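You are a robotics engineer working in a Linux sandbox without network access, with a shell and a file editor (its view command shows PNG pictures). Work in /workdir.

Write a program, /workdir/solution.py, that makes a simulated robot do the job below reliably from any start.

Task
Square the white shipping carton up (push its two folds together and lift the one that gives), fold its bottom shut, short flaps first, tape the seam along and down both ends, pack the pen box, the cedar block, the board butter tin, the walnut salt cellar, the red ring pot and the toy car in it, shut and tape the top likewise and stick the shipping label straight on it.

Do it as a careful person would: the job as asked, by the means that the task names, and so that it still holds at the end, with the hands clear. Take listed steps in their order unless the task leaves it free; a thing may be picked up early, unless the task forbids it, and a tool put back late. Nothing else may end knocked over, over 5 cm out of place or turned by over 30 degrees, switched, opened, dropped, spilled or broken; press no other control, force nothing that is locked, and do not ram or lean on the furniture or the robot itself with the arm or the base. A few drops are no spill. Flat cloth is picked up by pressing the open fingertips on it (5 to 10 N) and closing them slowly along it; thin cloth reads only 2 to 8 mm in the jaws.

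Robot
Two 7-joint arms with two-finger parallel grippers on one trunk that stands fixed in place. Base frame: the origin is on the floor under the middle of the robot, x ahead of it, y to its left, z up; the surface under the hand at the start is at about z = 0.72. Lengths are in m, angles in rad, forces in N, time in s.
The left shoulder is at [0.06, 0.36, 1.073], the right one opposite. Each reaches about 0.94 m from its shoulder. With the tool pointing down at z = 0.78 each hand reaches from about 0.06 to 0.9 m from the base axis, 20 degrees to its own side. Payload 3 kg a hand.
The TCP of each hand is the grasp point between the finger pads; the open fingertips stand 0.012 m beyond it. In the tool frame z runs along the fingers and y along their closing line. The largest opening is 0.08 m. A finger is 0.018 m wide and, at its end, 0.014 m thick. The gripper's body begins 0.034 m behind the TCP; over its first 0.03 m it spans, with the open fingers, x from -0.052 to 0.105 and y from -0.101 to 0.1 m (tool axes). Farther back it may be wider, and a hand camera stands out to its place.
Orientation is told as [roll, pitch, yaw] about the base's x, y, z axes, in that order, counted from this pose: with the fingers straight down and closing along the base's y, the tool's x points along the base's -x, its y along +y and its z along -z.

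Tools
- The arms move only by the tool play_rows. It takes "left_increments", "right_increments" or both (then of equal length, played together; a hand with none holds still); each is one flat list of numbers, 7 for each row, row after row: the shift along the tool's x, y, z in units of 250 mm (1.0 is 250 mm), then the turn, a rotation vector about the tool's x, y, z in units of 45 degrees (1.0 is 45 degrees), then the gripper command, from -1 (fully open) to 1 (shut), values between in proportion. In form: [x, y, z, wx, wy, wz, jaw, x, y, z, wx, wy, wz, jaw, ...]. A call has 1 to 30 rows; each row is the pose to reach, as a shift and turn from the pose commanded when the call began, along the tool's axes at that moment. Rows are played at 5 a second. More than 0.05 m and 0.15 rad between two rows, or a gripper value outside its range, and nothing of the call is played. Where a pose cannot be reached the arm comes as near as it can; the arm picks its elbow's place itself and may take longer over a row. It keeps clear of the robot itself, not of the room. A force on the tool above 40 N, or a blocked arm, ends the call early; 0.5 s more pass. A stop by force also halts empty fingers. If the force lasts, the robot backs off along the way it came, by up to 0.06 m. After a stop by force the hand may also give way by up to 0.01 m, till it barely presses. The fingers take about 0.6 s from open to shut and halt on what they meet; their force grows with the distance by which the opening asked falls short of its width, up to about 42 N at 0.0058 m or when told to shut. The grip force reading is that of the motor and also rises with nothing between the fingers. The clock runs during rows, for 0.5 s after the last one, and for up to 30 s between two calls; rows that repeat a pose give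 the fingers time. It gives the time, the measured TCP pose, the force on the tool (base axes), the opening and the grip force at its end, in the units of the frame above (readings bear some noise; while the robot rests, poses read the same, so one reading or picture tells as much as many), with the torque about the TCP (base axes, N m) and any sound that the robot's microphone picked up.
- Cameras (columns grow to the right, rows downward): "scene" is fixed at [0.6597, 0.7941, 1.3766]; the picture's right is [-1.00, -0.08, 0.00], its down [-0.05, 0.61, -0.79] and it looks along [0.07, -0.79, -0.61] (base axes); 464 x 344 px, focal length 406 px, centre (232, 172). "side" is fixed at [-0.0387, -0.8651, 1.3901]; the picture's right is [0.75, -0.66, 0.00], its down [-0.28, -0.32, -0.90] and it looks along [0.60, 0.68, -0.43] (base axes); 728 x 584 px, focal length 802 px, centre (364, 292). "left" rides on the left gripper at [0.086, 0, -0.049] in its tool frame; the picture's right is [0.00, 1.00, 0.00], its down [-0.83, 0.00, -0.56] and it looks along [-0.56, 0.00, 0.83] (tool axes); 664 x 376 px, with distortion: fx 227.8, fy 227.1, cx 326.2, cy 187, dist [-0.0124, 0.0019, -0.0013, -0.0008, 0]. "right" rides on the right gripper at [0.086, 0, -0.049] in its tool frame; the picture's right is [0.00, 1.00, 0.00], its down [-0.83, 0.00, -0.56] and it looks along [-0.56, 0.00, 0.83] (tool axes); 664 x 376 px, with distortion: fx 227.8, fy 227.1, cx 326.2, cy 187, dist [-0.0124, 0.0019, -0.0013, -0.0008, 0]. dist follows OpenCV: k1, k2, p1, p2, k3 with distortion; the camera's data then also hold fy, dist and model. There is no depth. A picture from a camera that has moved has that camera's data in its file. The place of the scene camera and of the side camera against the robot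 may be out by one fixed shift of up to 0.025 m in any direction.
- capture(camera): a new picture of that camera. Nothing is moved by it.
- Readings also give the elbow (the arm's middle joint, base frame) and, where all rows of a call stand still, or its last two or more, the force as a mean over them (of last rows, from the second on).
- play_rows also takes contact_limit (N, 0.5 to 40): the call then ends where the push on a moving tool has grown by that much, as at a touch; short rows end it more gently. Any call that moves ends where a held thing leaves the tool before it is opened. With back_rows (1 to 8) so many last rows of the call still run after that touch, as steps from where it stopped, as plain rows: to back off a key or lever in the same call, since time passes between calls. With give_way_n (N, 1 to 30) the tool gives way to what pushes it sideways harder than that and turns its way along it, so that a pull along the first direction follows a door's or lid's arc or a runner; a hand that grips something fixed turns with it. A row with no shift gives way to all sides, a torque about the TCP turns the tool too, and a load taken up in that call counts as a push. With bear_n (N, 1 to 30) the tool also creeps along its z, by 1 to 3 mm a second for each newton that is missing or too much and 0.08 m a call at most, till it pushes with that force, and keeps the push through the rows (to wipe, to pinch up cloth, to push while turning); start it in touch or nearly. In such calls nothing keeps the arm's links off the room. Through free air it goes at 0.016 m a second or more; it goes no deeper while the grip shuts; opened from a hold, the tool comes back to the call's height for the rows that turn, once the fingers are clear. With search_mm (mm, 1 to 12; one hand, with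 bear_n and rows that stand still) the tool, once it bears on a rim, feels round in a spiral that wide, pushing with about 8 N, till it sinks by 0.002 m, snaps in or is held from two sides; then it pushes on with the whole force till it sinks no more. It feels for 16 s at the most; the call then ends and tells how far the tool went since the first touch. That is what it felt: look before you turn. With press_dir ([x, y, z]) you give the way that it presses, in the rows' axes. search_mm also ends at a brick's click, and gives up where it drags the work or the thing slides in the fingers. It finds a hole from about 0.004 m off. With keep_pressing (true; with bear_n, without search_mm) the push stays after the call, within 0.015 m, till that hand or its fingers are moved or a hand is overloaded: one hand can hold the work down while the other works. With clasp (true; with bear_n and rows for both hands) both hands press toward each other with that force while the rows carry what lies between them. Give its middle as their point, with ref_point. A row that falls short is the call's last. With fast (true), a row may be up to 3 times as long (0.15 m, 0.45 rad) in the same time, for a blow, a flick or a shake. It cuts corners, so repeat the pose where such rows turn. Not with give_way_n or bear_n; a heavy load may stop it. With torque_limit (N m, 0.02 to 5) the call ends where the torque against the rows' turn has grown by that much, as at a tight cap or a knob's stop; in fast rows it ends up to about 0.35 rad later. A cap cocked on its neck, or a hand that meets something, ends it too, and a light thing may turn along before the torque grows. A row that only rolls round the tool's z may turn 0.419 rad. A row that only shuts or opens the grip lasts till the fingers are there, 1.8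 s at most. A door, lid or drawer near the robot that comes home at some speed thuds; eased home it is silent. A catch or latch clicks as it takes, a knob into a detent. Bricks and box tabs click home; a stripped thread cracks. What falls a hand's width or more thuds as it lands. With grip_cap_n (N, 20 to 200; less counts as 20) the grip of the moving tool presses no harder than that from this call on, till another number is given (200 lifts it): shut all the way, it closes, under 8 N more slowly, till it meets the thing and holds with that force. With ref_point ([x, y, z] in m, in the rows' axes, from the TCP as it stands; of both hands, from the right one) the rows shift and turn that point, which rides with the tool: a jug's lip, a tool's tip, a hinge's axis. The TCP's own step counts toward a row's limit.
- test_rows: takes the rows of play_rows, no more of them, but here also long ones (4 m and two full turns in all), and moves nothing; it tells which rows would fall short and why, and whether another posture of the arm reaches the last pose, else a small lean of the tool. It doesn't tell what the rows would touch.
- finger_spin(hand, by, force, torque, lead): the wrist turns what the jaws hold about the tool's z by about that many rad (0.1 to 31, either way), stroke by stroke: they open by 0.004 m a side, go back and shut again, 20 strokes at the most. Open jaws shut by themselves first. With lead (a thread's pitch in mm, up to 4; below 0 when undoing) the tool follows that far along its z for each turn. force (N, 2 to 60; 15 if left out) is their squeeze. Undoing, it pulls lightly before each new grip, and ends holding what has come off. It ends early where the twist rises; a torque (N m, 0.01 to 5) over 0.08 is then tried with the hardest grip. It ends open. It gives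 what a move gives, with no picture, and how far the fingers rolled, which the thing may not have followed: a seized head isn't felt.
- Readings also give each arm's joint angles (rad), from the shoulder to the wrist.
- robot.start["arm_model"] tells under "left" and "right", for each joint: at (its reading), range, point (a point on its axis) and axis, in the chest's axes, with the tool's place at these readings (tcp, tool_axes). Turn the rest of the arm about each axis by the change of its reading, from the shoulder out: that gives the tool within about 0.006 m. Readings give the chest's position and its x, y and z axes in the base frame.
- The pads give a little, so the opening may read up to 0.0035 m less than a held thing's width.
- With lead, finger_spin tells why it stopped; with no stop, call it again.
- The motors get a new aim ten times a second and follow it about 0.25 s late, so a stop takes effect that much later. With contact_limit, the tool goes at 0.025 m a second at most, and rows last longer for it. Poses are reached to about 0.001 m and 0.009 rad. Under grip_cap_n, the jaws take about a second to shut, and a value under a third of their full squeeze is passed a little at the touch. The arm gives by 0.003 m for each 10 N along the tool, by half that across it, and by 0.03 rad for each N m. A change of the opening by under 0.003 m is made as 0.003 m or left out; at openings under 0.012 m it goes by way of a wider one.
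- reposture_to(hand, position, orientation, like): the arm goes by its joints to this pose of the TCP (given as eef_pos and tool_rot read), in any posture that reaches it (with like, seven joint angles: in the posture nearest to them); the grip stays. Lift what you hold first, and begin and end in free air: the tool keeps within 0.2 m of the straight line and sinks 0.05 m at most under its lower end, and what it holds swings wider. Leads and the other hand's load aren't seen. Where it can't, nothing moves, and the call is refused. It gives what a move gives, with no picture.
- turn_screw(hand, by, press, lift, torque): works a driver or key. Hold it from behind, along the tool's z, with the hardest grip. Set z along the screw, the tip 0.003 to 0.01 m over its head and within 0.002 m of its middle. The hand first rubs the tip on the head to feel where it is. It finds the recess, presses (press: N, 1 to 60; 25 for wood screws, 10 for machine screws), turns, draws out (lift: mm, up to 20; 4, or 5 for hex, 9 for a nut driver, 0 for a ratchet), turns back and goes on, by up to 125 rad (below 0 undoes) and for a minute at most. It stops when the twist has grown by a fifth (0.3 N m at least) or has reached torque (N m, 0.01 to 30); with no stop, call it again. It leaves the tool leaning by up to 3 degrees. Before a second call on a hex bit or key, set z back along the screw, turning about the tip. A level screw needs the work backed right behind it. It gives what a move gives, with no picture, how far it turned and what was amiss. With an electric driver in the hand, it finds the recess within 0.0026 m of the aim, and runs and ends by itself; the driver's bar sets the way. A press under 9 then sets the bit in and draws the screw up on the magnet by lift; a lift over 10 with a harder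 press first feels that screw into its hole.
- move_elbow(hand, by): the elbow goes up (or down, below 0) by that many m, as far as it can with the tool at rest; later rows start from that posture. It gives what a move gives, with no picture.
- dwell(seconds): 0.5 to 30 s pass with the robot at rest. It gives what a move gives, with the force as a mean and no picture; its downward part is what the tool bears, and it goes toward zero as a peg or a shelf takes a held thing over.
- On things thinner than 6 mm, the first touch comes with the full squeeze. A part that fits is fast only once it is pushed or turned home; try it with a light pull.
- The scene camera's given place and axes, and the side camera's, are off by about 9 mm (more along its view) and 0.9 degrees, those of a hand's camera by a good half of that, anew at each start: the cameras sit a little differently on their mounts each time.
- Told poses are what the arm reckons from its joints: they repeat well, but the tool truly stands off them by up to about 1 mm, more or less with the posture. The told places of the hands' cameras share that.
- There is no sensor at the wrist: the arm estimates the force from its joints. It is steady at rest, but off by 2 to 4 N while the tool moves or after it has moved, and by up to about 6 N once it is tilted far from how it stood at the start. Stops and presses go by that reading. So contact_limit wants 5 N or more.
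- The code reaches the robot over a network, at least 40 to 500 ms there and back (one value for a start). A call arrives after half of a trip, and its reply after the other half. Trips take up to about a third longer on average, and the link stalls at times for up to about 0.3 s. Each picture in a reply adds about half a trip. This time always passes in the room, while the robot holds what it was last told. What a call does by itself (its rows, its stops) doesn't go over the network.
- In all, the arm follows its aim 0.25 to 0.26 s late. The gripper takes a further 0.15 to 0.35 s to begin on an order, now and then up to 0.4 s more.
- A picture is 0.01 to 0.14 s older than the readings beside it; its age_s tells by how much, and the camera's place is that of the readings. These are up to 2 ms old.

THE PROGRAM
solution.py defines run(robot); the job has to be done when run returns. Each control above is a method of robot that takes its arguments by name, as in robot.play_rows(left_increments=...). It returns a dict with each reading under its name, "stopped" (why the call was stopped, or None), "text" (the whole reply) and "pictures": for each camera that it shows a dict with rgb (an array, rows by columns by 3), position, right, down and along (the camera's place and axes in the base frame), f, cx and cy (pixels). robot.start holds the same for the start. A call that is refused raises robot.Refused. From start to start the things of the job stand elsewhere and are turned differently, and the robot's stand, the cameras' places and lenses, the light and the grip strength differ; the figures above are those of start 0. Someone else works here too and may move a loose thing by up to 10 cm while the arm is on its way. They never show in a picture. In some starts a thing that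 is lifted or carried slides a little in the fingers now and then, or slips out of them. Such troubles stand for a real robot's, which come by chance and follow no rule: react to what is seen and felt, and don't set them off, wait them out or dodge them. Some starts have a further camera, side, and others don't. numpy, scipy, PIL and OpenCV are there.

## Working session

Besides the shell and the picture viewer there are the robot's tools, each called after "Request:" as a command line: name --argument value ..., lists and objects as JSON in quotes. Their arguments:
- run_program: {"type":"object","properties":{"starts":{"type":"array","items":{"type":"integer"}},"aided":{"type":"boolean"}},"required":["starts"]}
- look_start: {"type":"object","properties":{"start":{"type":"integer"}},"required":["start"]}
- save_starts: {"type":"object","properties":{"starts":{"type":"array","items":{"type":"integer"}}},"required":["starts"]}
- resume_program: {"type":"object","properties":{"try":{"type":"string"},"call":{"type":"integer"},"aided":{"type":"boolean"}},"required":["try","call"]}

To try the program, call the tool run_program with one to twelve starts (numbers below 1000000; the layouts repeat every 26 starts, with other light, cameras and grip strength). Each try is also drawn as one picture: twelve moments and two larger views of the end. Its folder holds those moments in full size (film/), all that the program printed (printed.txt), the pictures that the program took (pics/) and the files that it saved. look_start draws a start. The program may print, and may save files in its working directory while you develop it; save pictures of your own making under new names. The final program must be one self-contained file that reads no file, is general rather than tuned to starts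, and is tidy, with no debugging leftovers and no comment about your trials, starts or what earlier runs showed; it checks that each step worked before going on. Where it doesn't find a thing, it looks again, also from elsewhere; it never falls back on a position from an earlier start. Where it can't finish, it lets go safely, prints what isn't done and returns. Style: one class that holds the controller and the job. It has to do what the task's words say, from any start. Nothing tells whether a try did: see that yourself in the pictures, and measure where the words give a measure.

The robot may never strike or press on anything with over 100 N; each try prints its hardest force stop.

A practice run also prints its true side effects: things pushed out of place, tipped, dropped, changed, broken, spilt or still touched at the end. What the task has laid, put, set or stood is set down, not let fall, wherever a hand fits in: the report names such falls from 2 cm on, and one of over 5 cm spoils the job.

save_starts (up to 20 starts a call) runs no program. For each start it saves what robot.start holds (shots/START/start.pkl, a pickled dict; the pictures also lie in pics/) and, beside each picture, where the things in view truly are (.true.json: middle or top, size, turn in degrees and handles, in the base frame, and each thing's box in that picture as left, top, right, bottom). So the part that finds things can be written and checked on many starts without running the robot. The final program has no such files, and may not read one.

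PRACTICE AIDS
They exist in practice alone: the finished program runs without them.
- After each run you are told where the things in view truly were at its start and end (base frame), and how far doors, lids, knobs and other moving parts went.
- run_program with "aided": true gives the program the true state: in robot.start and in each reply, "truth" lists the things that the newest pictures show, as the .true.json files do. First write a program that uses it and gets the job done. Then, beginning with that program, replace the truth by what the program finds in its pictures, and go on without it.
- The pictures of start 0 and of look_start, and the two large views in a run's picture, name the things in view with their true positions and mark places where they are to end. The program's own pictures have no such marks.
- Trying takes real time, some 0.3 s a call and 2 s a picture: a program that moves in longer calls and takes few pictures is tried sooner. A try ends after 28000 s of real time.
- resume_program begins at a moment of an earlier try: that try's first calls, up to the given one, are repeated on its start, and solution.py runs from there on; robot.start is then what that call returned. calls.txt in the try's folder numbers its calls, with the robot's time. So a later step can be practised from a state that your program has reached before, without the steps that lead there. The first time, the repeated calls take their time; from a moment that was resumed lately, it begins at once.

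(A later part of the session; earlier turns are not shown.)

```bash
cd /workdir; cat src/p0_head.py src/p1_motion.py; sed -n 1,36p src/p3_job.py; sed -n 112,150p src/p3_job.py
```

```text
"""Erect a flat shipping carton, tape its bottom, pack six goods, tape its top and label it.

Poses are 4 x 4 matrices in the base frame; lengths are in metres and angles in degrees.
A box frame lies on the table under the box's middle, with x along the seam.
"""
import itertools
import math
from collections import namedtuple
from contextlib import suppress
from functools import partial
from types import SimpleNamespace

import cv2
import numpy as np
from scipy.optimize import least_squares
from scipy.spatial.transform import Rotation

X, Y, Z = np.eye(3)
DOWN = np.diag([-1.0, 1.0, -1.0])
HANDS = ("left", "right")
SIDE = {"left": 1, "right": -1}
TABLE = 0.72
FINGERTIP = 0.012  # beyond the TCP
TRIES = 5  # for each step of the job

# The carton: hinge lines from its middle, flap length and board thickness.
HALF_LENGTH, HALF_WIDTH = 0.122, 0.087
LONG_HINGE, SHORT_HINGE, FLAP, BOARD = 0.051, 0.047, 0.086, 0.0035
FLAPS = [(0, -1), (1, 0), (0, 1), (-1, 0)]  # each is named by the way from the box's middle to its wall
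BOTTOM_UP, UPRIGHT = 0.187, 2 * LONG_HINGE + BOARD / 2  # the deck: how high its upper hinges stand

# Where the box stands while it is shut and taped (x, y, heading): the gun's whole path is in reach there.
WORKPLACE = (0.67, -0.078, -11)
LABEL_PLACE = (0.67, 0.0, 4)  # there the box leaves room for the hand at the label feeder
LABEL_LINE = 0.042  # of the label, beside the seam

FLOOR = 0.0075  # of the upright box, above the table
BOARD_TOP = 0.015  # of the order board

# The goods in packing order. Length, width, width where the jaws hold it, height and height of the grasp; the row
# across the box and the offset from the jaws toward that row's wall; then places along the seam: where the jaws set it
# down and where they get behind it, each with the hand's lean, and where it is pushed to.
Good = namedtuple("Good", "length width waist height grasp row offset down behind goal")
GOODS = {
    "pen box": Good(0.15, 0.04, 0.039, 0.024, 0.024, 1, -0.026, (-0.024, -9), (0.018, 0), -0.088),
    "cedar block": Good(0.07, 0.042, 0.042, 0.022, 0.02, 1, 0.008, (0.019, 1), (-0.026, -12), 0.094),
    "board butter tin": Good(0.054, 0.054, 0.053, 0.026, 0.025, 1, 0.004, (0.019, 1), (-0.03, -16), 0.048),
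    "walnut salt cellar": Good(0.055, 0.055, 0.054, 0.035, 0.03, -1, 0.004, (0.019, 2), (-0.03, -16), 0.088),
    "red ring pot": Good(0.042, 0.042, 0.041, 0.032, 0.022, -1, 0.004, (0.012, -2), None, 0.012),
    "toy car": Good(0.084, 0.041, 0.026, 0.032, 0.02, 1, 0.002, (-0.026, -12), None, -0.026),
}
SHOULDER = np.array([0.06, 0.36, 1.073])  # the left one
REACH = 0.84  # level from it, for taking a good
DRAWN_TO = 0.812  # the distance to which a good beyond that is dragged
SPARE_PLACES = [(0.70, 0.39), (0.795, 0.39), (0.605, 0.39)]  # on the table beside the order board

# Arm postures from which the two-handed moves stay clear of the joint limits.
POSTURES = {
    "ready": {"left": [0.2, 0.1, 0.1, 2.0, 0.0, 1.0, 0.3], "right": [0.2, 0.1, 0.1, 2.0, 0.0, 1.0, 0.3]},
    "hold flap": {"left": [0.66, 1.0, 0.32, 1.81, -2.25, 1.33, -0.44]},
    "clasp": {"left": [-0.1, 0.9, 0.5, 1.67, 1.2, 0.8, 0.2], "right": [-0.1, 0.8, 0.1, 1.7, 1.3, 1.2, 0.1]},
    "turn over": {"left": [0.1, 1.0, 0.2, 1.1, 1.0, 1.4, -2.1], "right": [-0.4, 0.4, 0.4, 2.2, 1.5, 0.9, -2.5]},
    "label": {"right": [-0.88, 0.89, 1.0, 1.85, -2.53, 0.47, 0.33]},
}

# Where the left hand looks at the flat carton from: target x and y, azimuth, slant, distance. The right mirrors it.
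CALIBRATION_VIEWS = [(0.74, 0.16, 180, 32, 0.33), (0.74, 0.06, 135, 50, 0.37), (0.70, 0.06, 90, 42, 0.35),
                     (0.68, 0.16, 135, 15, 0.34)]
CARTON_VIEWS = [(122, 48, 0.38), (100, 42, 0.36), (135, 52, 0.43)]  # for later looks: azimuth, slant, distance

# Colours as ranges of logarithms against the carton's white: lightness, red over green, green over blue.
TONES = {
    "red": [(-1.9, -0.15), (0.6, 1.7), (-0.1, 0.4)], "tape": [(-1.55, -0.05), (0.23, 0.6), (0.25, 0.9)],
    "green": [(-1.9, -0.45), (-0.7, -0.03), (0.0, 0.45)], "blue": [(-1.6, 0.1), (-0.7, -0.04), (-0.9, -0.16)],
    "yellow": [(-1.2, 0.4), (-0.02, 0.38), (0.5, 2.0)], "cedar": [(-1.65, 0.0), (0.32, 0.72), (0.03, 0.42)],
    "walnut": [(-1.8, -0.8), (0.15, 0.45), (0.05, 0.4)], "maple": [(-0.8, 0.6), (0.03, 0.25), (0.17, 0.39)],
    "paper": [(-0.5, 0.5), (-0.11, 0.11), (-0.13, 0.13)], "black": [(-1.9, -0.65), (-0.17, 0.07), (-0.22, 0.06)],
    "board": [(-1.2, 0.3), (0.07, 0.24), (0.19, 0.45)], "table": [(-1.4, 0.4), (-0.08, 0.07), (-0.12, 0.12)],
}

# The solids by which a thing is known, from the lowest: colour (None if it only hides others), length, width (0 if
# round), middle, bottom and top.
SOLIDS = {
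    "pen box": [("green", 0.148, 0.037, 0, 0, 0, 0.025)],
    "cedar block": [("cedar", 0.023, 0.041, 0.0235, 0, 0, 0.022), ("cedar", 0.023, 0.041, -0.0235, 0, 0, 0.022),
                    (None, 0.024, 0.041, 0, 0, 0.022, 0.022)],
    "board butter tin": [("yellow", 0.047, 0, 0, 0, 0.026, 0.026)],
    "walnut salt cellar": [("walnut", 0.051, 0, 0, 0, 0, 0.024), ("maple", 0.0545, 0, 0, 0, 0.024, 0.033)],
    "red ring pot": [("red", 0.04, 0, 0, 0, 0.004, 0.028)],
    "toy car": [("blue", 0.082, 0.025, 0, 0, 0.014, 0.018), ("blue", 0.041, 0.025, -0.0085, 0, 0.018, 0.032)],
    "tape gun": [("red", 0.129, 0.018, -0.0545, 0, 0.015, 0.042), ("tape", 0.108, 0, 0.072, 0.0265, 0.012, 0.054),
                 ("red", 0.0735, 0, 0.071, 0.0265, 0.053, 0.053)],
    "shipping label": [("black", 0.12, 0.118, 0, 0.026, 0, 0.074), ("paper", 0.076, 0.115, 0, 0, 0.0755, 0.0755)],
}


class Trouble(Exception):
    """A step did not work."""


def unit(v):
    v = np.asarray(v, float)
    return v / np.linalg.norm(v)


def sin(deg):
    return np.sin(np.radians(deg))


def cos(deg):
    return np.cos(np.radians(deg))


def turn(axis, deg):
    return Rotation.from_rotvec(unit(axis) * math.radians(deg)).as_matrix()


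def frame(p=(0, 0, 0), R=np.eye(3)):
    T = np.eye(4)
    T[:3, :3], T[:3, 3] = R, p
    return T


def on_table(x, y, yaw):
    return frame([x, y, TABLE], turn(Z, yaw))


def heading(T):
    return math.degrees(math.atan2(T[1, 0], T[0, 0]))


def wrap(deg, period=360):
    return (deg + period / 2) % period - period / 2


def shifted(T, d):
    return frame(T[:3, 3] + d, T[:3, :3])


def raised(T, h):
    return shifted(T, h * Z)


def apply(T, points):
    return np.asarray(points, float) @ T[:3, :3].T + T[:3, 3]


def aim(z, x):
    """The tool axes with the fingers along z and the camera toward x."""
    z = unit(z)
    y = unit(np.cross(z, x))
    return np.column_stack([np.cross(y, z), y, z])


def blend(A, B, t):
    w = Rotation.from_matrix(A[:3, :3].T @ B[:3, :3]).as_rotvec()
    return frame(A[:3, 3] + t * (B[:3, 3] - A[:3, 3]), A[:3, :3] @ Rotation.from_rotvec(w * t).as_matrix())


def from_shoulder(T):
    return math.dist(T[:2, 3], SHOULDER[:2])


def outward(T):
    return unit((T[:3, 3] - SHOULDER) * [1, 1, 0])


def apart(A, B):
    """Distance and angle between two poses."""
    angle = Rotation.from_matrix(A[:3, :3].T @ B[:3, :3]).magnitude()
    return np.linalg.norm(A[:3, 3] - B[:3, 3]), math.degrees(angle)


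HAND_CAMERA = frame([0.086, 0, -0.049], np.column_stack([Y, -unit([0.83, 0, 0.56]), unit([-0.56, 0, 0.83])]))
PARKED = {"left": frame([0.52, 0.28, 1.06], DOWN), "right": frame([0.52, -0.40, 1.06], DOWN)}


class CartonPacker:
    """The controller of both arms and the packing job."""

    def __init__(self, robot):
        self.robot = robot
        self.readings = dict(robot.start)
        self.aimed = {hand: self.pose(hand) for hand in HANDS}
        self.opening = dict.fromkeys(HANDS, 0.08)
        self.sounds = ""
        self.correction = {}  # of each hand camera's mount
        self.white = {}  # the carton's colour in each camera
        self.views = None  # the pictures of the carton, as long as nothing has been done to it since
        self.tube = None  # the lowest wall of the lying carton
        self.shear = 0  # the angle between its walls
        self.box = None  # the standing carton
        self.deck = BOTTOM_UP
        self.flaps = dict.fromkeys(FLAPS, 0)  # how far the upper flaps lean in
        self.strips = 0  # of tape on the upper seam
        self.roller = None  # the tape gun's, in the right tool's frame
        self.gun_rest = None  # the grasp at which the gun was picked up
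        self.packed = set()
        self.wiped = False  # the label
        self.unload = None  # puts back what a hand holds
        self.tries = 0  # that the present step has had

    # ------------------------------------------------------------------ motion

    def call(self, control, **arguments):
        try:
            reply = getattr(self.robot, control)(**arguments)
        except self.robot.Refused as refusal:
            raise Trouble(f"{control} was refused: {refusal}") from refusal
        self.readings.update(reply)
        self.sounds += "".join(line for line in reply["text"].splitlines() if line.startswith("heard"))
        return reply

    def pose(self, hand):
        R = Rotation.from_euler("xyz", self.readings[hand + "_tool_rot"]).as_matrix() @ DOWN
        return frame(self.readings[hand + "_eef_pos"], R)

    def force(self, hand):
        return np.array(self.readings[hand + "_wrist_force"])

    def gap(self, hand):
        return self.readings[hand + "_finger_gap"]

    def give(self, hand, point=(0, 0, 0)):
        """How far a point that rides with the tool is pushed from where it was told to go."""
        return apply(self.pose(hand), point) - apply(self.aimed[hand], point)

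    def play(self, rows, **options):
        """Play rows of (pose, opening) for each hand. Returns why they ended early, or None."""
        count = len(next(iter(rows.values())))
        for first in range(0, count, 30):
            arguments = {}
            for hand, path in rows.items():
                start, numbers = np.linalg.inv(self.aimed[hand]), []
                for T, opening in path[first:first + 30]:
                    step = start @ T
                    numbers += [*(step[:3, 3] / 0.25), *(Rotation.from_matrix(step[:3, :3]).as_rotvec() * 4 / math.pi),
                                np.clip(1 - opening / 0.04, -1, 1)]
                    self.aimed[hand], self.opening[hand] = T, opening
                arguments[hand + "_increments"] = [float(n) for n in numbers]
            stop = self.call("play_rows", **arguments, **options)["stopped"]
            for hand in rows:
                distance, angle = apart(self.aimed[hand], self.pose(hand))
                if distance > 0.006 + 0.0007 * np.linalg.norm(self.force(hand)) or angle > 9:
                    stop = stop or f"the {hand} hand fell short by {distance:.3f} m and {angle:.0f} degrees"
            if stop:
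                self.aimed = {hand: self.pose(hand) for hand in HANDS}
                return stop
        return None

    def attempt(self, left=None, right=None, pace=0.045, twist=8.0, **options):
        """Take the hands in step through waypoints: each a pose, or a pose with the opening to have there."""
        ways = {hand: way if isinstance(way, list) else [way]
                for hand, way in zip(HANDS, (left, right)) if way is not None}
        rows = {hand: [(self.aimed[hand], self.opening[hand])] for hand in ways}
        for leg in range(max(map(len, ways.values()))):
            goals, count = {}, 1
            for hand, way in ways.items():
                goal = way[min(leg, len(way) - 1)]
                goals[hand] = goal if isinstance(goal, tuple) else (goal, rows[hand][-1][1])
                distance, angle = apart(rows[hand][-1][0], goals[hand][0])
                count = max(count, math.ceil(distance / pace), math.ceil(angle / twist))
            for hand, (T, opening) in goals.items():
                T0, opening0 = rows[hand][-1]
                rows[hand] += [(blend(T0, T, t), opening0 + t * (opening - opening0))
                               for t in np.arange(1, count + 1) / count]
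        return self.play({hand: path[1:] for hand, path in rows.items()}, **options)

    def move(self, left=None, right=None, **options):
        stop = self.attempt(left, right, **options)
        if stop:
            raise Trouble(stop)

    def travel(self, left=None, right=None, **options):
        """A move that begins in free air, where the hands stand just as they were told."""
        for hand, way in zip(HANDS, (left, right)):
            distance, angle = apart(self.aimed[hand], self.pose(hand))
            if way is not None and (distance > 0.0025 or angle > 2.5):
                self.aimed[hand] = self.pose(hand)
        self.move(left, right, **options)

    def grip(self, hand, opening, **options):
        """Ask for an opening and wait till the jaws have it or stand still. Returns their gap."""
        for _ in range(4):
            before = self.gap(hand)
            self.play({hand: [(self.aimed[hand], opening)] * 2}, **options)
            if min(abs(self.gap(hand) - opening), abs(self.gap(hand) - before)) < 0.0025:
                break
        return self.gap(hand)

    def reposture(self, hand, T, posture):
        angles = Rotation.from_matrix(T[:3, :3] @ DOWN).as_euler("xyz")
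        stop = self.call("reposture_to", hand=hand, position=T[:3, 3].tolist(), orientation=angles.tolist(),
                         like=POSTURES[posture][hand])["stopped"]
        self.aimed[hand] = self.pose(hand) if stop else T
        if stop:
            raise Trouble(stop)

    def lifted(self, hand, height=1.05):
        return raised(self.aimed[hand], max(0.0, height - self.aimed[hand][2, 3]))

    def rise(self, *hands, height=1.05):
        self.travel(**{hand: self.lifted(hand, height) for hand in hands})

    def park(self, *hands):
        """Straight up, then out of the other hand's way with open jaws."""
        self.travel(**{hand: [self.lifted(hand), (PARKED[hand], 0.08)] for hand in hands})

    def reset(self, *hands):
        """Park the hands with their arms in the usual posture."""
        for hand in hands:
            stop = self.attempt(**{hand: self.lifted(hand)})
            if self.aimed[hand][2, 3] < 0.98:
                raise Trouble(stop)
            try:
                self.reposture(hand, PARKED[hand], "ready")
            except Trouble:
                self.attempt(**{hand: blend(self.aimed[hand], PARKED[hand], 0.25)})
                self.reposture(hand, PARKED[hand], "ready")

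    def put_down(self, hand, rest, clearance=0.22):
        """Set what the hand holds down at this grasp, unless it is gone. Returns whether it was still there."""
        held = self.grip(hand, 0) > 0.008
        if held:
            over = raised(rest, clearance)
            self.move(**{hand: [self.lifted(hand, over[2, 3]), over, raised(rest, 0.02)]}, pace=0.03)
            self.attempt(**{hand: rest}, pace=0.004, contact_limit=10)
            self.grip(hand, self.gap(hand) + 0.024)
        self.unload = None
        self.attempt(**{hand: self.lifted(hand, rest[2, 3] + 0.05)}, pace=0.012)
        return held

    def let_go(self):
        """Put back what the hands hold, back them off along their fingers and park them."""
        if self.unload:
            self.unload()
        self.attempt(**{hand: [(self.aimed[hand], min(0.08, self.gap(hand) + 0.01))] * 4
                        + [self.aimed[hand] @ frame(-0.03 * Z)] for hand in HANDS}, pace=0.01)
        self.reset(*HANDS)

    # ------------------------------------------------------------------ squaring the carton up

    @staticmethod
    def at_left_fold(flat, push, lean=0.0):
        return flat @ frame([0, 0.129 - push, 0.0135], turn(X, lean) @ aim(-Z, Y))

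    @staticmethod
    def at_right_fold(flat, angle, push):
        y = -0.129 - 0.17 * cos(angle) - BOARD * min(1, 1.2 * sin(angle)) + push
        z = max(0.0135, 0.0045 + 0.17 * sin(angle) - np.interp(angle, [80, 100], [0, 0.004]))
        return flat @ frame([0, y, z], aim(-Z, Y))

    def push_folds(self):
        """Slide the flat carton to a clear place, push its folds together and lift the right one."""
        goal = on_table(0.68, -0.055, 0)
        self.travel(raised(self.at_left_fold(self.tube, 0), 0.22), raised(self.at_right_fold(self.tube, 0, 0), 0.22))
        self.see_tube(self.look(*HANDS))
        flat = self.tube
        left, right = self.at_left_fold(flat, -0.006, 12), self.at_right_fold(flat, 0, -0.008)
        self.travel([(raised(left, 0.1), 0.04), raised(left, 0.03)], [(raised(right, 0.1), 0.04), raised(right, 0.03)])
        self.move(left, right, contact_limit=12)
        way = [blend(flat, goal, t) for t in np.linspace(0, 1, 6)]
        self.move([self.at_left_fold(at, 0.007, 12) for at in way],
                  [self.at_right_fold(at, 0, 0.007) for at in way], pace=0.006, twist=2)
        self.tube = goal
        if (self.give("left") - self.give("right"))[1] < 0.004:
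            raise Trouble("the folds are not between the hands")
        self.move(self.at_left_fold(goal, 0.014), self.at_right_fold(goal, 0, 0.014), pace=0.003, twist=3)
        arc = [(angle, np.interp(angle, [8, 25], [0.014, 0.003])) for angle in (6, 10, 15, 20, 25, 33, 42, 50)]
        self.move([self.at_left_fold(goal, push) for _, push in arc],
                  [self.at_right_fold(goal, angle, push) for angle, push in arc], pace=0.008)
        self.move(right=[self.at_right_fold(goal, angle, 0.003) for angle in (40, 30, 20)]
                  + [self.at_right_fold(goal, 8, -0.006)], pace=0.015)
        self.move(left=self.at_left_fold(goal, -0.005), pace=0.005)
        self.shear = 10


    def slide_box(self, goal):
        """Clasp the side walls and slide the box over the table."""
        def held(box, half, lift=0.0):
            return self.clasp(raised(box, min(self.deck - 0.022, 0.14) + lift), half, 0, 13)

        for hand in HANDS:
            self.reposture(hand, held(self.box, 0.16, 0.2)[hand], "clasp")
        self.travel(**{hand: (T, 0.07) for hand, T in held(self.box, 0.115).items()})
        self.close_clasp(held(self.box, 0.084))
        self.move_clasped([held(blend(self.box, goal, t), 0.084) for t in np.linspace(0, 1, 5)], pace=0.01, twist=3)
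        self.box = goal
        self.move(**held(goal, 0.115), pace=0.01)
        self.travel(**held(goal, 0.16, 0.2))
        self.reset(*HANDS)

    def turn_over(self):
        """Clasp the side walls and turn the box onto its taped bottom."""
        def held(box, height, roll, half=0.084):
            return self.clasp(raised(box, height), half, roll, 13 * cos(roll))

        if not self.stands_at(WORKPLACE):
            return self.place_box(WORKPLACE)
        goal = on_table(*WORKPLACE)
        self.park(*HANDS)
        for hand in HANDS:
            self.reposture(hand, held(self.box, 0.28, -180, 0.15)[hand], "turn over")
        self.travel(**{hand: (T, 0.07) for hand, T in held(self.box, 0.115, -180, 0.11).items()})
        self.close_clasp(held(self.box, 0.115, -180))
        self.move_clasped([held(self.box, 0.19, roll) for roll in range(-180, 1, 10)], pace=0.02, twist=6)
        self.box, self.deck, self.flaps, self.strips = goal, UPRIGHT, dict.fromkeys(FLAPS, 0), 0
        self.move_clasped([held(goal, 0.19, 0), held(goal, 0.088, 0)], pace=0.015)
        self.move(**held(goal, 0.079, 0), pace=0.003)
        self.move(**held(goal, 0.079, 0, 0.12), pace=0.01)
        self.travel(**held(goal, 0.28, 0, 0.16))
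        self.reset(*HANDS)
```

```bash
cd /workdir; cat src/p4_job.py src/p5_job.py src/p7_job.py src/p9_run.py
```

```text
    # ------------------------------------------------------------------ flaps

    def on_deck(self, p, R=np.eye(3)):
        """A pose given in the box's axes, from the middle of its upper opening."""
        return self.box @ frame(np.asarray(p) + self.deck * Z, R)

    def midway(self):
        """Where the middle between the long flaps' edges lies across the box."""
        return np.clip(FLAP * (sin(self.flaps[0, -1]) - sin(self.flaps[0, 1])) / 2, -0.003, 0.003)

    def at_short_flap(self, end, angle, press=0.004):
        """The shut fingertips ride on a short flap without sliding: on its edge, and past level on their corner."""
        inward = -end * X
        along, outward = inward * sin(angle) + Z * cos(angle), Z * sin(angle) - inward * cos(angle)
        if angle <= 90:
            tip = FLAP * along - 0.005 * inward - np.interp(angle, [40, 70], [press, 0]) * along
        else:
            tip = (FLAP - 0.019) * along + 0.014 * inward
        hinge = [end * HALF_LENGTH, 0.026 + self.midway(), SHORT_HINGE - LONG_HINGE]
        return self.on_deck(hinge + tip + 0.002 * outward * sin(angle) + FINGERTIP * Z, aim(-Z, -Y))

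    def fold_short_flap(self, end):
        """Fold a short flap well into the box, so that it springs back only part of the way."""
        start = self.flaps[end, 0]
        first = self.at_short_flap(end, start)
        over = TABLE + self.deck + FLAP + 0.045
        self.park("left")
        self.travel(right=[(raised(first, over - first[2, 3]), 0), raised(first, 0.012)])
        self.grip("right", 0)
        self.move(right=first, pace=0.005)
        self.move(right=[self.at_short_flap(end, angle) for angle in np.linspace(start, 125, 26)], contact_limit=16)
        self.flaps[end, 0] = 65
        self.move(right=[self.at_short_flap(end, angle, 0) for angle in np.linspace(125, 65, 7)], pace=0.03)

    def at_long_flap(self, side, angle, press=0.004):
        """The fingertips on the edge of a long flap, leaning in from its side."""
        inward = -side * Y
        along, outward = inward * sin(angle) + Z * cos(angle), Z * sin(angle) - inward * cos(angle)
        R = turn(X, -side * 30) @ aim(-Z, side * Y)
        tip = side * HALF_WIDTH * Y + (FLAP - np.interp(angle, [45, 80], [press, 0])) * along + 0.002 * outward
        if angle >= 60:
            tip -= 0.008 * (along + R[:, 0])
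        return self.on_deck(tip - FINGERTIP * R[:, 2], R)

    def long_arc(self, side, start, end, press=0.004):
        return [self.at_long_flap(side, angle, press) for angle in np.linspace(start, end, int(abs(end - start) / 5) + 2)]

    def fold_right_flap(self):
        """The left hand keeps the short flaps down until the right long flap covers them."""
        holder = self.on_deck([0, 0.044, 0.009], aim(-Z, Y))
        first, across = self.at_long_flap(-1, self.flaps[0, -1]), self.box[:3, 1]
        self.travel([(raised(holder, 0.12), 0.08), raised(holder, 0.05)],
                    [(raised(first, 0.06), 0.06), raised(first, 0.015)])
        self.move(left=holder, contact_limit=14)
        self.move(right=first, pace=0.005)
        self.move(right=self.long_arc(-1, self.flaps[0, -1], 40), pace=0.02)
        self.move(left=[shifted(holder, 0.11 * Z + 0.01 * across), shifted(holder, 0.13 * Z + 0.1 * across)], pace=0.02)
        self.move(right=self.long_arc(-1, 40, 92), pace=0.02)
        self.flaps.update({(0, -1): 42, (1, 0): 87, (-1, 0): 87})
        self.move(right=self.long_arc(-1, 90, 40, 0)[::2]
                  + [raised(self.at_long_flap(-1, 40), 0.03), shifted(first, 0.05 * Z - 0.1 * across)], pace=0.02)

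    def fold_left_flap(self):
        first = self.at_long_flap(1, self.flaps[0, 1])
        self.travel(left=[(raised(first, 0.06), 0.06), raised(first, 0.01)], right=PARKED["right"])
        self.move(left=first, pace=0.005)
        self.move(left=self.long_arc(1, self.flaps[0, 1], 92), pace=0.02)
        self.flaps[0, 1] = 42
        self.move(left=self.long_arc(1, 90, 40, 0)[::2] + [raised(self.at_long_flap(1, 40), 0.05)], pace=0.02)

    # ------------------------------------------------------------------ taping
    # A station of the gun is its roller's place along the seam, its height over the deck and the gun's slope.

    def straddle(self):
        """The left fingers press both long flaps shut near the close end, one on each."""
        pose = self.on_deck([-0.08, 0, 0.012], turn(Y, -15) @ aim(-Z, -X))
        self.travel(left=[(raised(pose, 0.113), 0.08), raised(pose, 0.075)])
        self.move(left=[raised(pose, 0.048), (raised(pose, 0.033), 0.06), (raised(pose, 0.018), 0.046),
                        (raised(pose, 0.007), 0.04), raised(pose, -0.002)], pace=0.005)
        if not 0.002 < self.give("left")[2] < 0.011:
            raise Trouble("the long flaps do not lie shut")

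    def step_aside(self):
        """Take the left hand off the flaps and out to the box's side."""
        up = raised(self.aimed["left"], 0.03)
        self.move(left=up, pace=0.01)
        self.move(left=(shifted(up, 0.1 * self.box[:3, 1] + 0.03 * Z), 0.06))

    @staticmethod
    def at_gun(gun, forward=0.008):
        """The grasp close behind the gun's roll, where a weak grip still presses the roller on."""
        return gun @ frame([forward, 0, 0.029], DOWN @ turn(Y, -17))

    def find_gun(self):
        lookouts = [frame([0.70, -0.45, 1.0], DOWN), frame([0.62, -0.36, 1.08], DOWN),
                    self.viewpoint([0.76, -0.46, TABLE], -110, 35, 0.36)]
        gun, = self.sight("right", ["tape gun"], [(lookout, on_table(0.75, -0.45, 0)) for lookout in lookouts]).values()
        return self.home_in("right", "tape gun", gun, lambda T: T @ frame([-0.01, 0, 0.21], DOWN))

    def take_gun(self, gun):
        if apart(gun, self.home_in("right", "tape gun", gun, lambda T: raised(self.at_gun(T, 0), 0.07)))[0] > 0.012:
            raise Trouble("the tape gun has moved")
        self.move(right=[(raised(self.at_gun(gun, 0), 0.05), 0.06), self.at_gun(gun, 0)], contact_limit=10)
        self.grip("right", 0.027)
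        self.move(right=self.at_gun(gun), pace=0.002)
        if abs(self.grip("right", 0, grip_cap_n=200) - 0.022) > 0.003:
            raise Trouble("the jaws missed the tape gun's handle")
        self.gun_rest = self.aimed["right"] if self.gun_rest is None else self.gun_rest
        self.unload = partial(self.lay_gun_down, 0.05)
        self.move(right=raised(self.aimed["right"], 0.02), pace=0.004)

    def lay_gun_down(self, clearance=0.22):
        if self.put_down("right", self.gun_rest, clearance):
            self.gun_rest = None

    def restore_gun(self):
        """Bring the gun back to its place after it has left the jaws elsewhere."""
        gun = self.find_gun()
        distance, angle = apart(self.at_gun(gun), self.gun_rest)
        if distance < 0.02 and angle < 8:
            self.gun_rest = None
        else:
            self.take_gun(gun)
            self.lay_gun_down(0.1)
        self.park("right")

    def gun_aloft(self):
        R = turn(Z, 30) @ turn(Y, -20) @ turn(X, 45) @ DOWN @ turn(Y, -17)
        return frame([0.70, -0.38, TABLE + self.deck + 0.21], R)

    def at_roller(self, along, height, slope):
        return self.on_deck([along, 0, height], aim(Y, -X * cos(slope) + Z * sin(slope))) @ np.linalg.inv(self.roller)

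    def roll(self, *stations, pace=0.004, twist=4.0):
        self.move(right=[self.at_roller(*station) for station in stations], pace=pace, twist=twist)

    def press_roller(self, stations, normal, enough):
        """Step the roller into a face till the arm gives by enough. Returns the last station and the give."""
        for station in stations:
            self.roll(station)
            give = self.give("right", self.roller[:3, 3]) @ self.box[:3, :3] @ normal
            if give > enough:
                break
        if give < 0.4 * enough:
            raise Trouble("the roller does not meet the box")
        return station, give

    def tape_far_end(self):
        self.move(right=[self.gun_aloft(), self.at_roller(0.15, 0.04, 84), self.at_roller(0.147, -0.046, 95)], twist=6)
        along = self.press_roller([(u, -0.046, 95) for u in np.arange(0.131, 0.118, -0.003)], X, 0.0075)[0][0]
        self.roll((along - 0.002, -0.035, 95), (along - 0.004, -0.006, 95))
        self.roll((0.128, 0, 94), (0.133, 0.011, 90), (0.125, 0.023, 85), (0.111, 0.023, 80), twist=3)

    def tape_seam(self):
        """Press the roller on the flaps, which tells how far it stands out of the hand, and run it along the seam."""
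        (_, height, _), give = self.press_roller([(0.11, h, 80) for h in np.arange(0.0165, -0.002, -0.003)], Z, 0.0035)
        self.roller = self.roller @ frame((0.0138 - height - give) * X)
        self.roll((0.11, 0.0098, 80), (0.05, 0.0098, 80), pace=0.005)
        aside = self.on_deck([0, 0.068, 0.0095], turn(X, -40) @ aim(-Z, Y))
        self.step_aside()
        self.move(left=[shifted(aside, 0.06 * self.box[:3, 1] + 0.04 * Z), raised(aside, 0.02)])
        self.move(left=aside, pace=0.005)
        self.roll((-0.112, 0.0098, 70), pace=0.008)

    def tape_close_end(self):
        """Go wide round the edge, down the wall, and tip the gun till its blade cuts the tape."""
        self.roll((-0.118, 0.017, 60), (-0.133, 0.014, 40), (-0.145, 0.002, 20), (-0.145, -0.009, 14))
        steady = self.on_deck([0.035, 0.058, 0.0085], turn(X, -10) @ aim(-Z, Y))
        self.move(left=[raised(self.aimed["left"], 0.015), raised(steady, 0.015)], pace=0.015)
        self.move(left=steady, pace=0.005)
        along = self.press_roller([(u, -0.009, 14) for u in np.arange(-0.136, -0.123, 0.002)], -X, 0.003)[0][0]
        self.roll((along + 0.001, -0.046, 14))
        self.strips += "rip" in self.sounds
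        self.sounds = ""
        for slope in (40, 44, 48, 51):
            self.roll((along + 0.00015 * (slope - 10), -0.046, slope), twist=3)
            if "snap" in self.sounds:
                break

    def return_gun(self):
        """Take the gun off the box, the left hand out of its way, and lay it down where it was."""
        roller = np.linalg.inv(self.on_deck([0, 0, 0])) @ self.aimed["right"] @ self.roller
        along, across, height = roller[:3, 3]
        slope = math.degrees(math.atan2(roller[2, 0], -roller[0, 0]))
        way = []
        if abs(across) < 0.03:
            along = np.clip(1.4 * along, -0.17, 0.15) if height < 0.005 else along
            self.attempt(right=self.at_roller(along, height + 0.02 * (height >= 0.005), slope), pace=0.006)
            way = [self.at_roller(along, 0.05, np.clip(slope, 60, 84)), self.at_roller(max(along, -0.05), 0.08, 72)]
        if way and along < 0.08 and self.aimed["left"][2, 3] < TABLE + self.deck + 0.05:
            self.step_aside()
        self.park("left")
        self.move(right=way + [self.gun_aloft(), raised(self.gun_rest, 0.22)], twist=7)
        self.lay_gun_down()

    def tape(self):
        """Up the far end, along the seam and down the close end in one strip."""
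        if not self.stands_at(WORKPLACE):
            return self.place_box(WORKPLACE)
        self.travel(right=PARKED["right"])
        self.straddle()
        self.take_gun(self.find_gun())
        self.move(right=raised(self.aimed["right"], 0.23), pace=0.025)
        self.roller, self.unload = frame(R=turn(Y, 17)) @ frame([-0.171, -0.0335, 0]), self.return_gun
        self.sounds = ""
        self.tape_far_end()
        self.tape_seam()
        self.tape_close_end()
        self.return_gun()
        self.reset(*HANDS)

    def is_taped(self):
        """Whether the pictures show tape all along the seam and down both ends."""
        if not self.strips:
            return False
        self.travel(left=PARKED["left"],
                    right=self.viewpoint(self.on_deck([HALF_LENGTH, 0, -0.04])[:3, 3], heading(self.box) - 55, 47, 0.2))
        far = self.look("right")
        self.travel(right=PARKED["right"])
        patch = np.array(list(itertools.product((-0.002, 0.002), (-0.012, -0.006, 0.006, 0.012))))
        depths = (0.009, 0.027, 0.044)[:3 if self.strips == 1 else 2]
        seam = [[[u + a, b, 0.002] for a, b in patch] for u in np.arange(-0.11, 0.12, 0.02)]
        ends = [[[[end * 0.124, b, a - depth] for a, b in patch] for depth in depths] for end in (1, -1)]
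        return all(np.max([self.coverage(view, "tape", apply(self.on_deck([0, 0, 0]), points)) for view in views], 0).min() > 0.5
                   for views, points in ((self.views, seam), (far, ends[0]), (self.views, ends[1])))

    # ------------------------------------------------------------------ the label

    @staticmethod
    def at_label(edge, back, up, pitch):
        """The right hand behind a label's edge, with one finger above the other."""
        return edge @ frame([-back, 0, up], aim([cos(pitch), 0, -sin(pitch)], -Y))

    def take_label(self):
        """Pinch the label's overhanging edge and draw it off its feeder."""
        self.travel(left=PARKED["left"])
        lookouts = [self.viewpoint([0.93, -0.3, 0.79], azimuth, 50, 0.3) for azimuth in (180, -140)]
        feeder, = self.sight("right", ["shipping label"], [(pose, on_table(0.93, -0.3, -90)) for pose in lookouts]).values()
        feeder = self.home_in("right", "shipping label", feeder,
                              lambda T: self.viewpoint(T[:3, 3] + 0.075 * Z, heading(T) - 90, 50, 0.21))
        edge = feeder @ frame([0, -0.05, 0.08], turn(Z, 90))
        self.reposture("right", self.at_label(edge, 0.08, 0.14, 30), "label")
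        self.travel(right=(self.at_label(edge, 0.035, 0, 30), 0.034))
        self.grip("right", 0.034)
        self.move(right=self.at_label(edge, 0, 0, 30), contact_limit=8)
        self.move(right=(self.at_label(edge, -0.001, 0.006, 30), 0.012))
        self.move(right=[(self.at_label(edge, -0.002, 0.009, 30), 0)] * 3, grip_cap_n=20)
        self.grip("right", 0)
        self.move(right=self.at_label(edge, 0.012, 0.022, 30), pace=0.005)
        self.move(right=[self.at_label(edge, 0.054, 0.053, 30), self.at_label(edge, 0.12, 0.16, 40)], pace=0.012)

    def at_wiper(self, along, across, height, swing=-10, lean=26):
        """The shut left fingertips, leaning so that they slide on the box's top."""
        R = turn(Z, swing) @ turn(X, -lean) @ aim(-Z, Y)
        return self.on_deck([along, LABEL_LINE + across, height + 0.0045] - FINGERTIP * R[:, 2], R)

    def lay_label(self):
        """Lay the label along the left flap; the left hand pins it while the right slips out."""
        edge, pin = self.on_deck([-0.045, LABEL_LINE, 0.002]), partial(self.at_wiper, swing=-32, lean=33)
        self.travel([(pin(0.06, 0.14, 0.15), 0), pin(0.06, 0.1, 0.06)], self.at_label(edge, 0, 0.14, 40), pace=0.025)
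        self.move(right=[self.at_label(edge, -0.008, 0.075, 40), self.at_label(edge, 0, 0.037, 46)], pace=0.005)
        self.move(left=[pin(0.045, 0.02, 0.025), pin(0.042, 0, 0.01)], pace=0.015)
        self.move(left=pin(0.042, 0, -0.002), pace=0.003)
        self.grip("right", 0.016)
        self.move(right=self.at_label(edge, 0.035, 0.04, 48), pace=0.003)
        self.travel(right=self.at_label(edge, 0.1, 0.16, 45))
        self.reset("right")

    def wipe_label(self):
        """The right hand holds the box while the left wipes the label down in three lines."""
        hold = self.on_deck([0, -0.068, 0.0105], turn(X, 40) @ aim(-Z, -Y))
        self.travel(right=[(shifted(hold, 0.08 * Z - 0.08 * self.box[:3, 1]), 0.06), raised(hold, 0.02)])
        self.move(right=hold, pace=0.005)
        for along, across in ((0.042, 0), (0.052, -0.026), (0.052, 0.026)):
            self.move(left=[(raised(self.aimed["left"], 0.014), 0), self.at_wiper(along, across, 0.01)], pace=0.02)
            self.move(left=self.at_wiper(along, across, -0.002), pace=0.004)
            self.move(left=self.at_wiper(-0.052, across, -0.002), pace=0.008)
        self.wiped = True
        self.move(raised(self.aimed["left"], 0.04), raised(hold, 0.04))
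        self.reset(*HANDS)

    def label(self):
        self.take_label()
        self.lay_label()
        self.wipe_label()

    def label_outline(self, p, eye):
        T, t = raised(on_table(*p), self.deck + 0.002), np.linspace(-0.9, 0.9, 14)[:, None]
        inward = np.repeat([X, -X, Y, -Y], len(t), 0)
        along = np.cross(Z, inward)
        points = (np.tile(t, (4, 1)) * along - inward) * [0.057, 0.038, 0]
        return apply(T, points), along @ T[:3, :3].T, inward @ T[:3, :3].T, np.ones(len(points), bool)

    def is_labelled(self):
        """Whether the pictures show the label straight on the box's top, where it covers the tape's edge."""
        p = np.r_[self.on_deck([-0.007, LABEL_LINE, 0])[:2, 3], heading(self.box)]
        p, share = self.refine(self.views, self.label_outline, self.search(self.views, self.label_outline, p, 0.03, 10, 0.003),
                               np.array([0.01, 0.01, 3]))
        return share > 0.6 and abs(p[2] - heading(self.box)) < 6

    # ------------------------------------------------------------------ the job

    def steps(self):
        """The job in its order. Each step has its words, its action and the test of whether it is done."""
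        def folded(flap, angle):
            return self.flaps[flap] > angle

        def shutting(face):
            return [(f"fold the {face}'s first short flap", partial(self.fold_short_flap, 1), partial(folded, (1, 0), 57)),
                    (f"fold the {face}'s other short flap", partial(self.fold_short_flap, -1), partial(folded, (-1, 0), 57)),
                    ("set the box right for taping", partial(self.place_box, WORKPLACE), partial(self.stands_at, WORKPLACE)),
                    (f"fold the {face}'s first long flap", self.fold_right_flap, partial(folded, (0, -1), 30)),
                    (f"fold the {face}'s other long flap", self.fold_left_flap, partial(folded, (0, 1), 30)),
                    (f"tape the {face}", self.tape, self.is_taped),
                    (f"put the tape gun back after the {face}", self.restore_gun, lambda: self.gun_rest is None)]

        return [("push the carton's folds together", self.push_folds, lambda: self.shear > 7),
                ("square the carton up", self.break_creases, lambda: self.shear > 60),
                ("stand it on end", self.stand_up, lambda: self.box is not None),
                *shutting("bottom"),
                ("turn the box over", self.turn_over, lambda: self.deck == UPRIGHT),
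                *[(f"pack the {name}", partial(self.pack, name), partial(self.packed.__contains__, name)) for name in GOODS],
                *shutting("top"),
                ("set the box right for the label", partial(self.place_box, LABEL_PLACE), partial(self.stands_at, LABEL_PLACE)),
                ("stick the label on", self.label, self.is_labelled),
                ("wipe the label down", self.wipe_label, lambda: self.wiped)]

    def achieve(self, what, action, done):
        """Look, act and look again until a step is seen to be done. Returns whether it is."""
        troubled = False
        for self.tries in range(TRIES + 1):
            try:
                if troubled:
                    self.let_go()
                self.views, troubled = self.views or self.find_carton(), False
                if done():
                    return True
                if self.tries < TRIES:
                    self.views = None
                    action()
            except (Trouble, ValueError, cv2.error) as trouble:
                print(f"While trying to {what}: {trouble}")
                self.views, troubled = None, True
        return False

    def run(self):
        steps = self.steps()
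        while steps and self.achieve(*steps[0]):
            steps.pop(0)
        try:
            self.let_go() if steps else self.park(*HANDS)
        except Trouble as trouble:
            print(f"The hands could not be brought clear: {trouble}")
        print("Not done: " + "; ".join(step[0] for step in steps) + "." if steps else "The job is done.")


def run(robot):
    CartonPacker(robot).run()
```

```bash
cd /workdir; cat src/aid.py | head -130; ls runs | tail -12; grep -n "stop" runs/067_start27/log.txt | head -10
```

```text
import pickle, base64, time, builtins, traceback
LOG = open("log.txt", "w")


def print(*a, show=True):
    builtins.print(*a, file=LOG, flush=True)
    if show: builtins.print(*[str(x)[:200] for x in a])


def log(*a):
    print(*a, show=False)


class Dev(CartonPacker):
    calls = 0
    step = ""

    def call(self, control, **a):
        self.calls += 1
        r = super().call(control, **a)
        self._heard = " ".join(l[7:] for l in r["text"].splitlines() if l.startswith("heard"))
        if any(w in self._heard for w in ("thud", "crack", "bang")): print("HEARD", self.calls, self.step, self._heard)
        return r

    def where(self):
        return [f"{f.name}:{f.lineno}" for f in traceback.extract_stack() if f.name in CartonPacker.__dict__ and f.name not in ("attempt", "move", "travel", "play", "where", "run", "achieve", "grip", "roll", "move_clasped")]

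    def play(self, rows, **o):
        self._heard = ""
        stop = super().play(rows, **o)
        s = f"[{self.calls} {self.readings['time_s']:.0f}s] {(self.where() or ['?'])[-1]}"
        B = self.box if self.box is not None else on_table(0, 0, 0)
        for h in rows:
            P, e = self.pose(h), self.give(h) @ B[:3, :3] * 1000
            s += f" | {h[0]} {np.round(P[:3,3],3).tolist()} e{e.round(1).tolist()} F{np.round(self.force(h) @ B[:3, :3]).astype(int).tolist()} g{self.gap(h):.4f}"
            if h == "right" and self.unload == self.return_gun:
                r = (np.linalg.inv(self.on_deck([0, 0, 0])) @ self.aimed[h] @ self.roller)[:3, 3]
                s += f" G{self.readings['right_grip_force']:.0f} roller{r[::2].round(4).tolist()} give{(self.give(h, self.roller[:3, 3]) @ B[:3, :3] * 1000).round(1).tolist()}"
        log(s.replace(", ", ","), self._heard)
        if stop:
            log("   STOP", self.calls, stop[:150], {h: self.readings[h + "_joint angles"] for h in rows} if "short" in stop else "")
        if HOOK: exec(HOOK, {**globals(), "self": self, "where": self.where(), "rows": rows})
        return stop

    def things(self):
        return {t["name"].replace("white shipping carton", "C"): t for t in self.readings.get("truth", [])}

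    def true_box(self, T):
        t = T["C"]; yaw = heading(self.box) + wrap(t["yaw"] - heading(self.box), 180)
        c = np.array(t["centre"]); v = turn(Z, yaw) @ Y
        if "C back wall" in T: m = (c + T["C back wall"]["centre"]) / 2
        else: m = c + v * 0.087 * np.sign(v @ (self.box[:3, 3] - c))
        box = on_table(m[0], m[1], yaw); flaps = {k: 0.0 for k in FLAPS}
        for n, f in T.items():
            if "flap" in n and f["pivot"][2] > TABLE + self.deck - 0.02:
                p = apply(np.linalg.inv(box), f["pivot"])
                flaps[(int(np.sign(p[0])), 0) if abs(p[0]) > abs(p[1]) else (0, int(np.sign(p[1])))] = f["now"]
        return box, flaps

    def capture(self, hand):
        reply = self.call("capture", camera=hand)
        r = self.make_view(hand, reply["pictures"][hand])
        pickle.dump(dict(view=SimpleNamespace(**{**r.__dict__, "tones": None, "clear": None}), truth=reply.get("truth"), step=self.step, call=self.calls, where=self.where(),
                         state={k: getattr(self, k, None) for k in ("box", "deck", "flaps", "tube", "shear", "strips")},
                         tool={h: self.pose(h) for h in HANDS}), open(f"view_{self.calls:03d}_{hand}.pkl", "wb"))
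        self._seen = {**getattr(self, "_seen", {}), **self.things()}
        return r

    def look(self, *hands):
        self._seen = {}
        return super().look(*hands)

    def spot(self, view, name, *a):
        score, T = super().spot(view, name, *a)
        t = self._seen.get("red tape gun" if name == "tape gun" else name)
        log("   spot", name, round(float(score), 2), T[:3, 3].round(4), round(heading(T), 1), t and (t["centre"], t["yaw"], t.get("tilt")))
        return score, T

    def refine(self, views, outline, p, slack, reaches=(4, 3, 2, 2)):
        q, share = super().refine(views, outline, p, slack, reaches)
        if len(reaches) == 4 and self.tube is not None: log("   fit", q[:2].round(4), q[2:].round(1).tolist(), round(float(share), 2))
        return q, share

    def coverage(self, view, colour, points):
        c = super().coverage(view, colour, points)
        if colour == "tape": log("   tape", view.hand, c.round(1).tolist() if False else " ".join(f"{x:.1f}" for x in c))
        return c

    def see_box(self, views):
        super().see_box(views)
        if "C" in self._seen:
            box, flaps = self.true_box(self._seen)
            goods = [f"{n.split()[-1]} {apply(np.linalg.inv(box), t['centre']).round(3).tolist()} y{t.get('yaw')} t{t.get('tilt')}" for n, t in self._seen.items() if n in self.packed]
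            log("   true", box[:2, 3].round(4), round(heading(box)), [flaps[f] for f in FLAPS], "; ".join(goods).replace(", ", ","))

    def save(self, name):
        state = {k: v for k, v in self.__dict__.items() if k not in ("robot", "readings", "views", "unload") and not k.startswith("_")}
        pickle.dump({**state, "calls": self.calls}, open(f"state_{name}.pkl", "wb"))

    def steps(self):
        steps = super().steps()
        self._names = [s[0] for s in steps]
        return steps[FIRST or 0:None if LAST is None else LAST + 1]

    def achieve(self, what, action, done):
        k = self._names.index(what); self.step = what
        self.save(k)
        log(f"== {k} {what} call={self.calls} t={self.readings['time_s']:.0f} real={time.time()-T0:.0f}")
        ok = super().achieve(what, action, done)
        if self.tries > 1: print(f"-- {k} {what}: {self.tries} tries, call {self.calls}")
        self.save(k + 1)
        return ok


def run(robot):
    global T0
    T0 = time.time()
    job = Dev(robot)
    if STATE:
        job.__dict__.update(pickle.loads(base64.b64decode(STATE)))
    exec(CODE, {**globals(), 'job': job, 'self': job})
    if not ONLY: job.run()
    print(f"== end call={job.calls} t={job.readings['time_s']:.0f} real={time.time()-T0:.0f}")
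065_start8
066_start7
067_start26
067_start27
067_start28
067_start29
067_start30
067_start31
067_start32
067_start33
067_start34
067_start35
30:   STOP 39 stopped in row 2 (right hand): the force on the tool passed its limit at 40 N (the readings are from after the stop); the commanded pose is now the me 
31:While trying to square the carton up: stopped in row 2 (right hand): the force on the tool passed its limit at 40 N (the readings are from after the stop); the commanded pose is now the measured one
```

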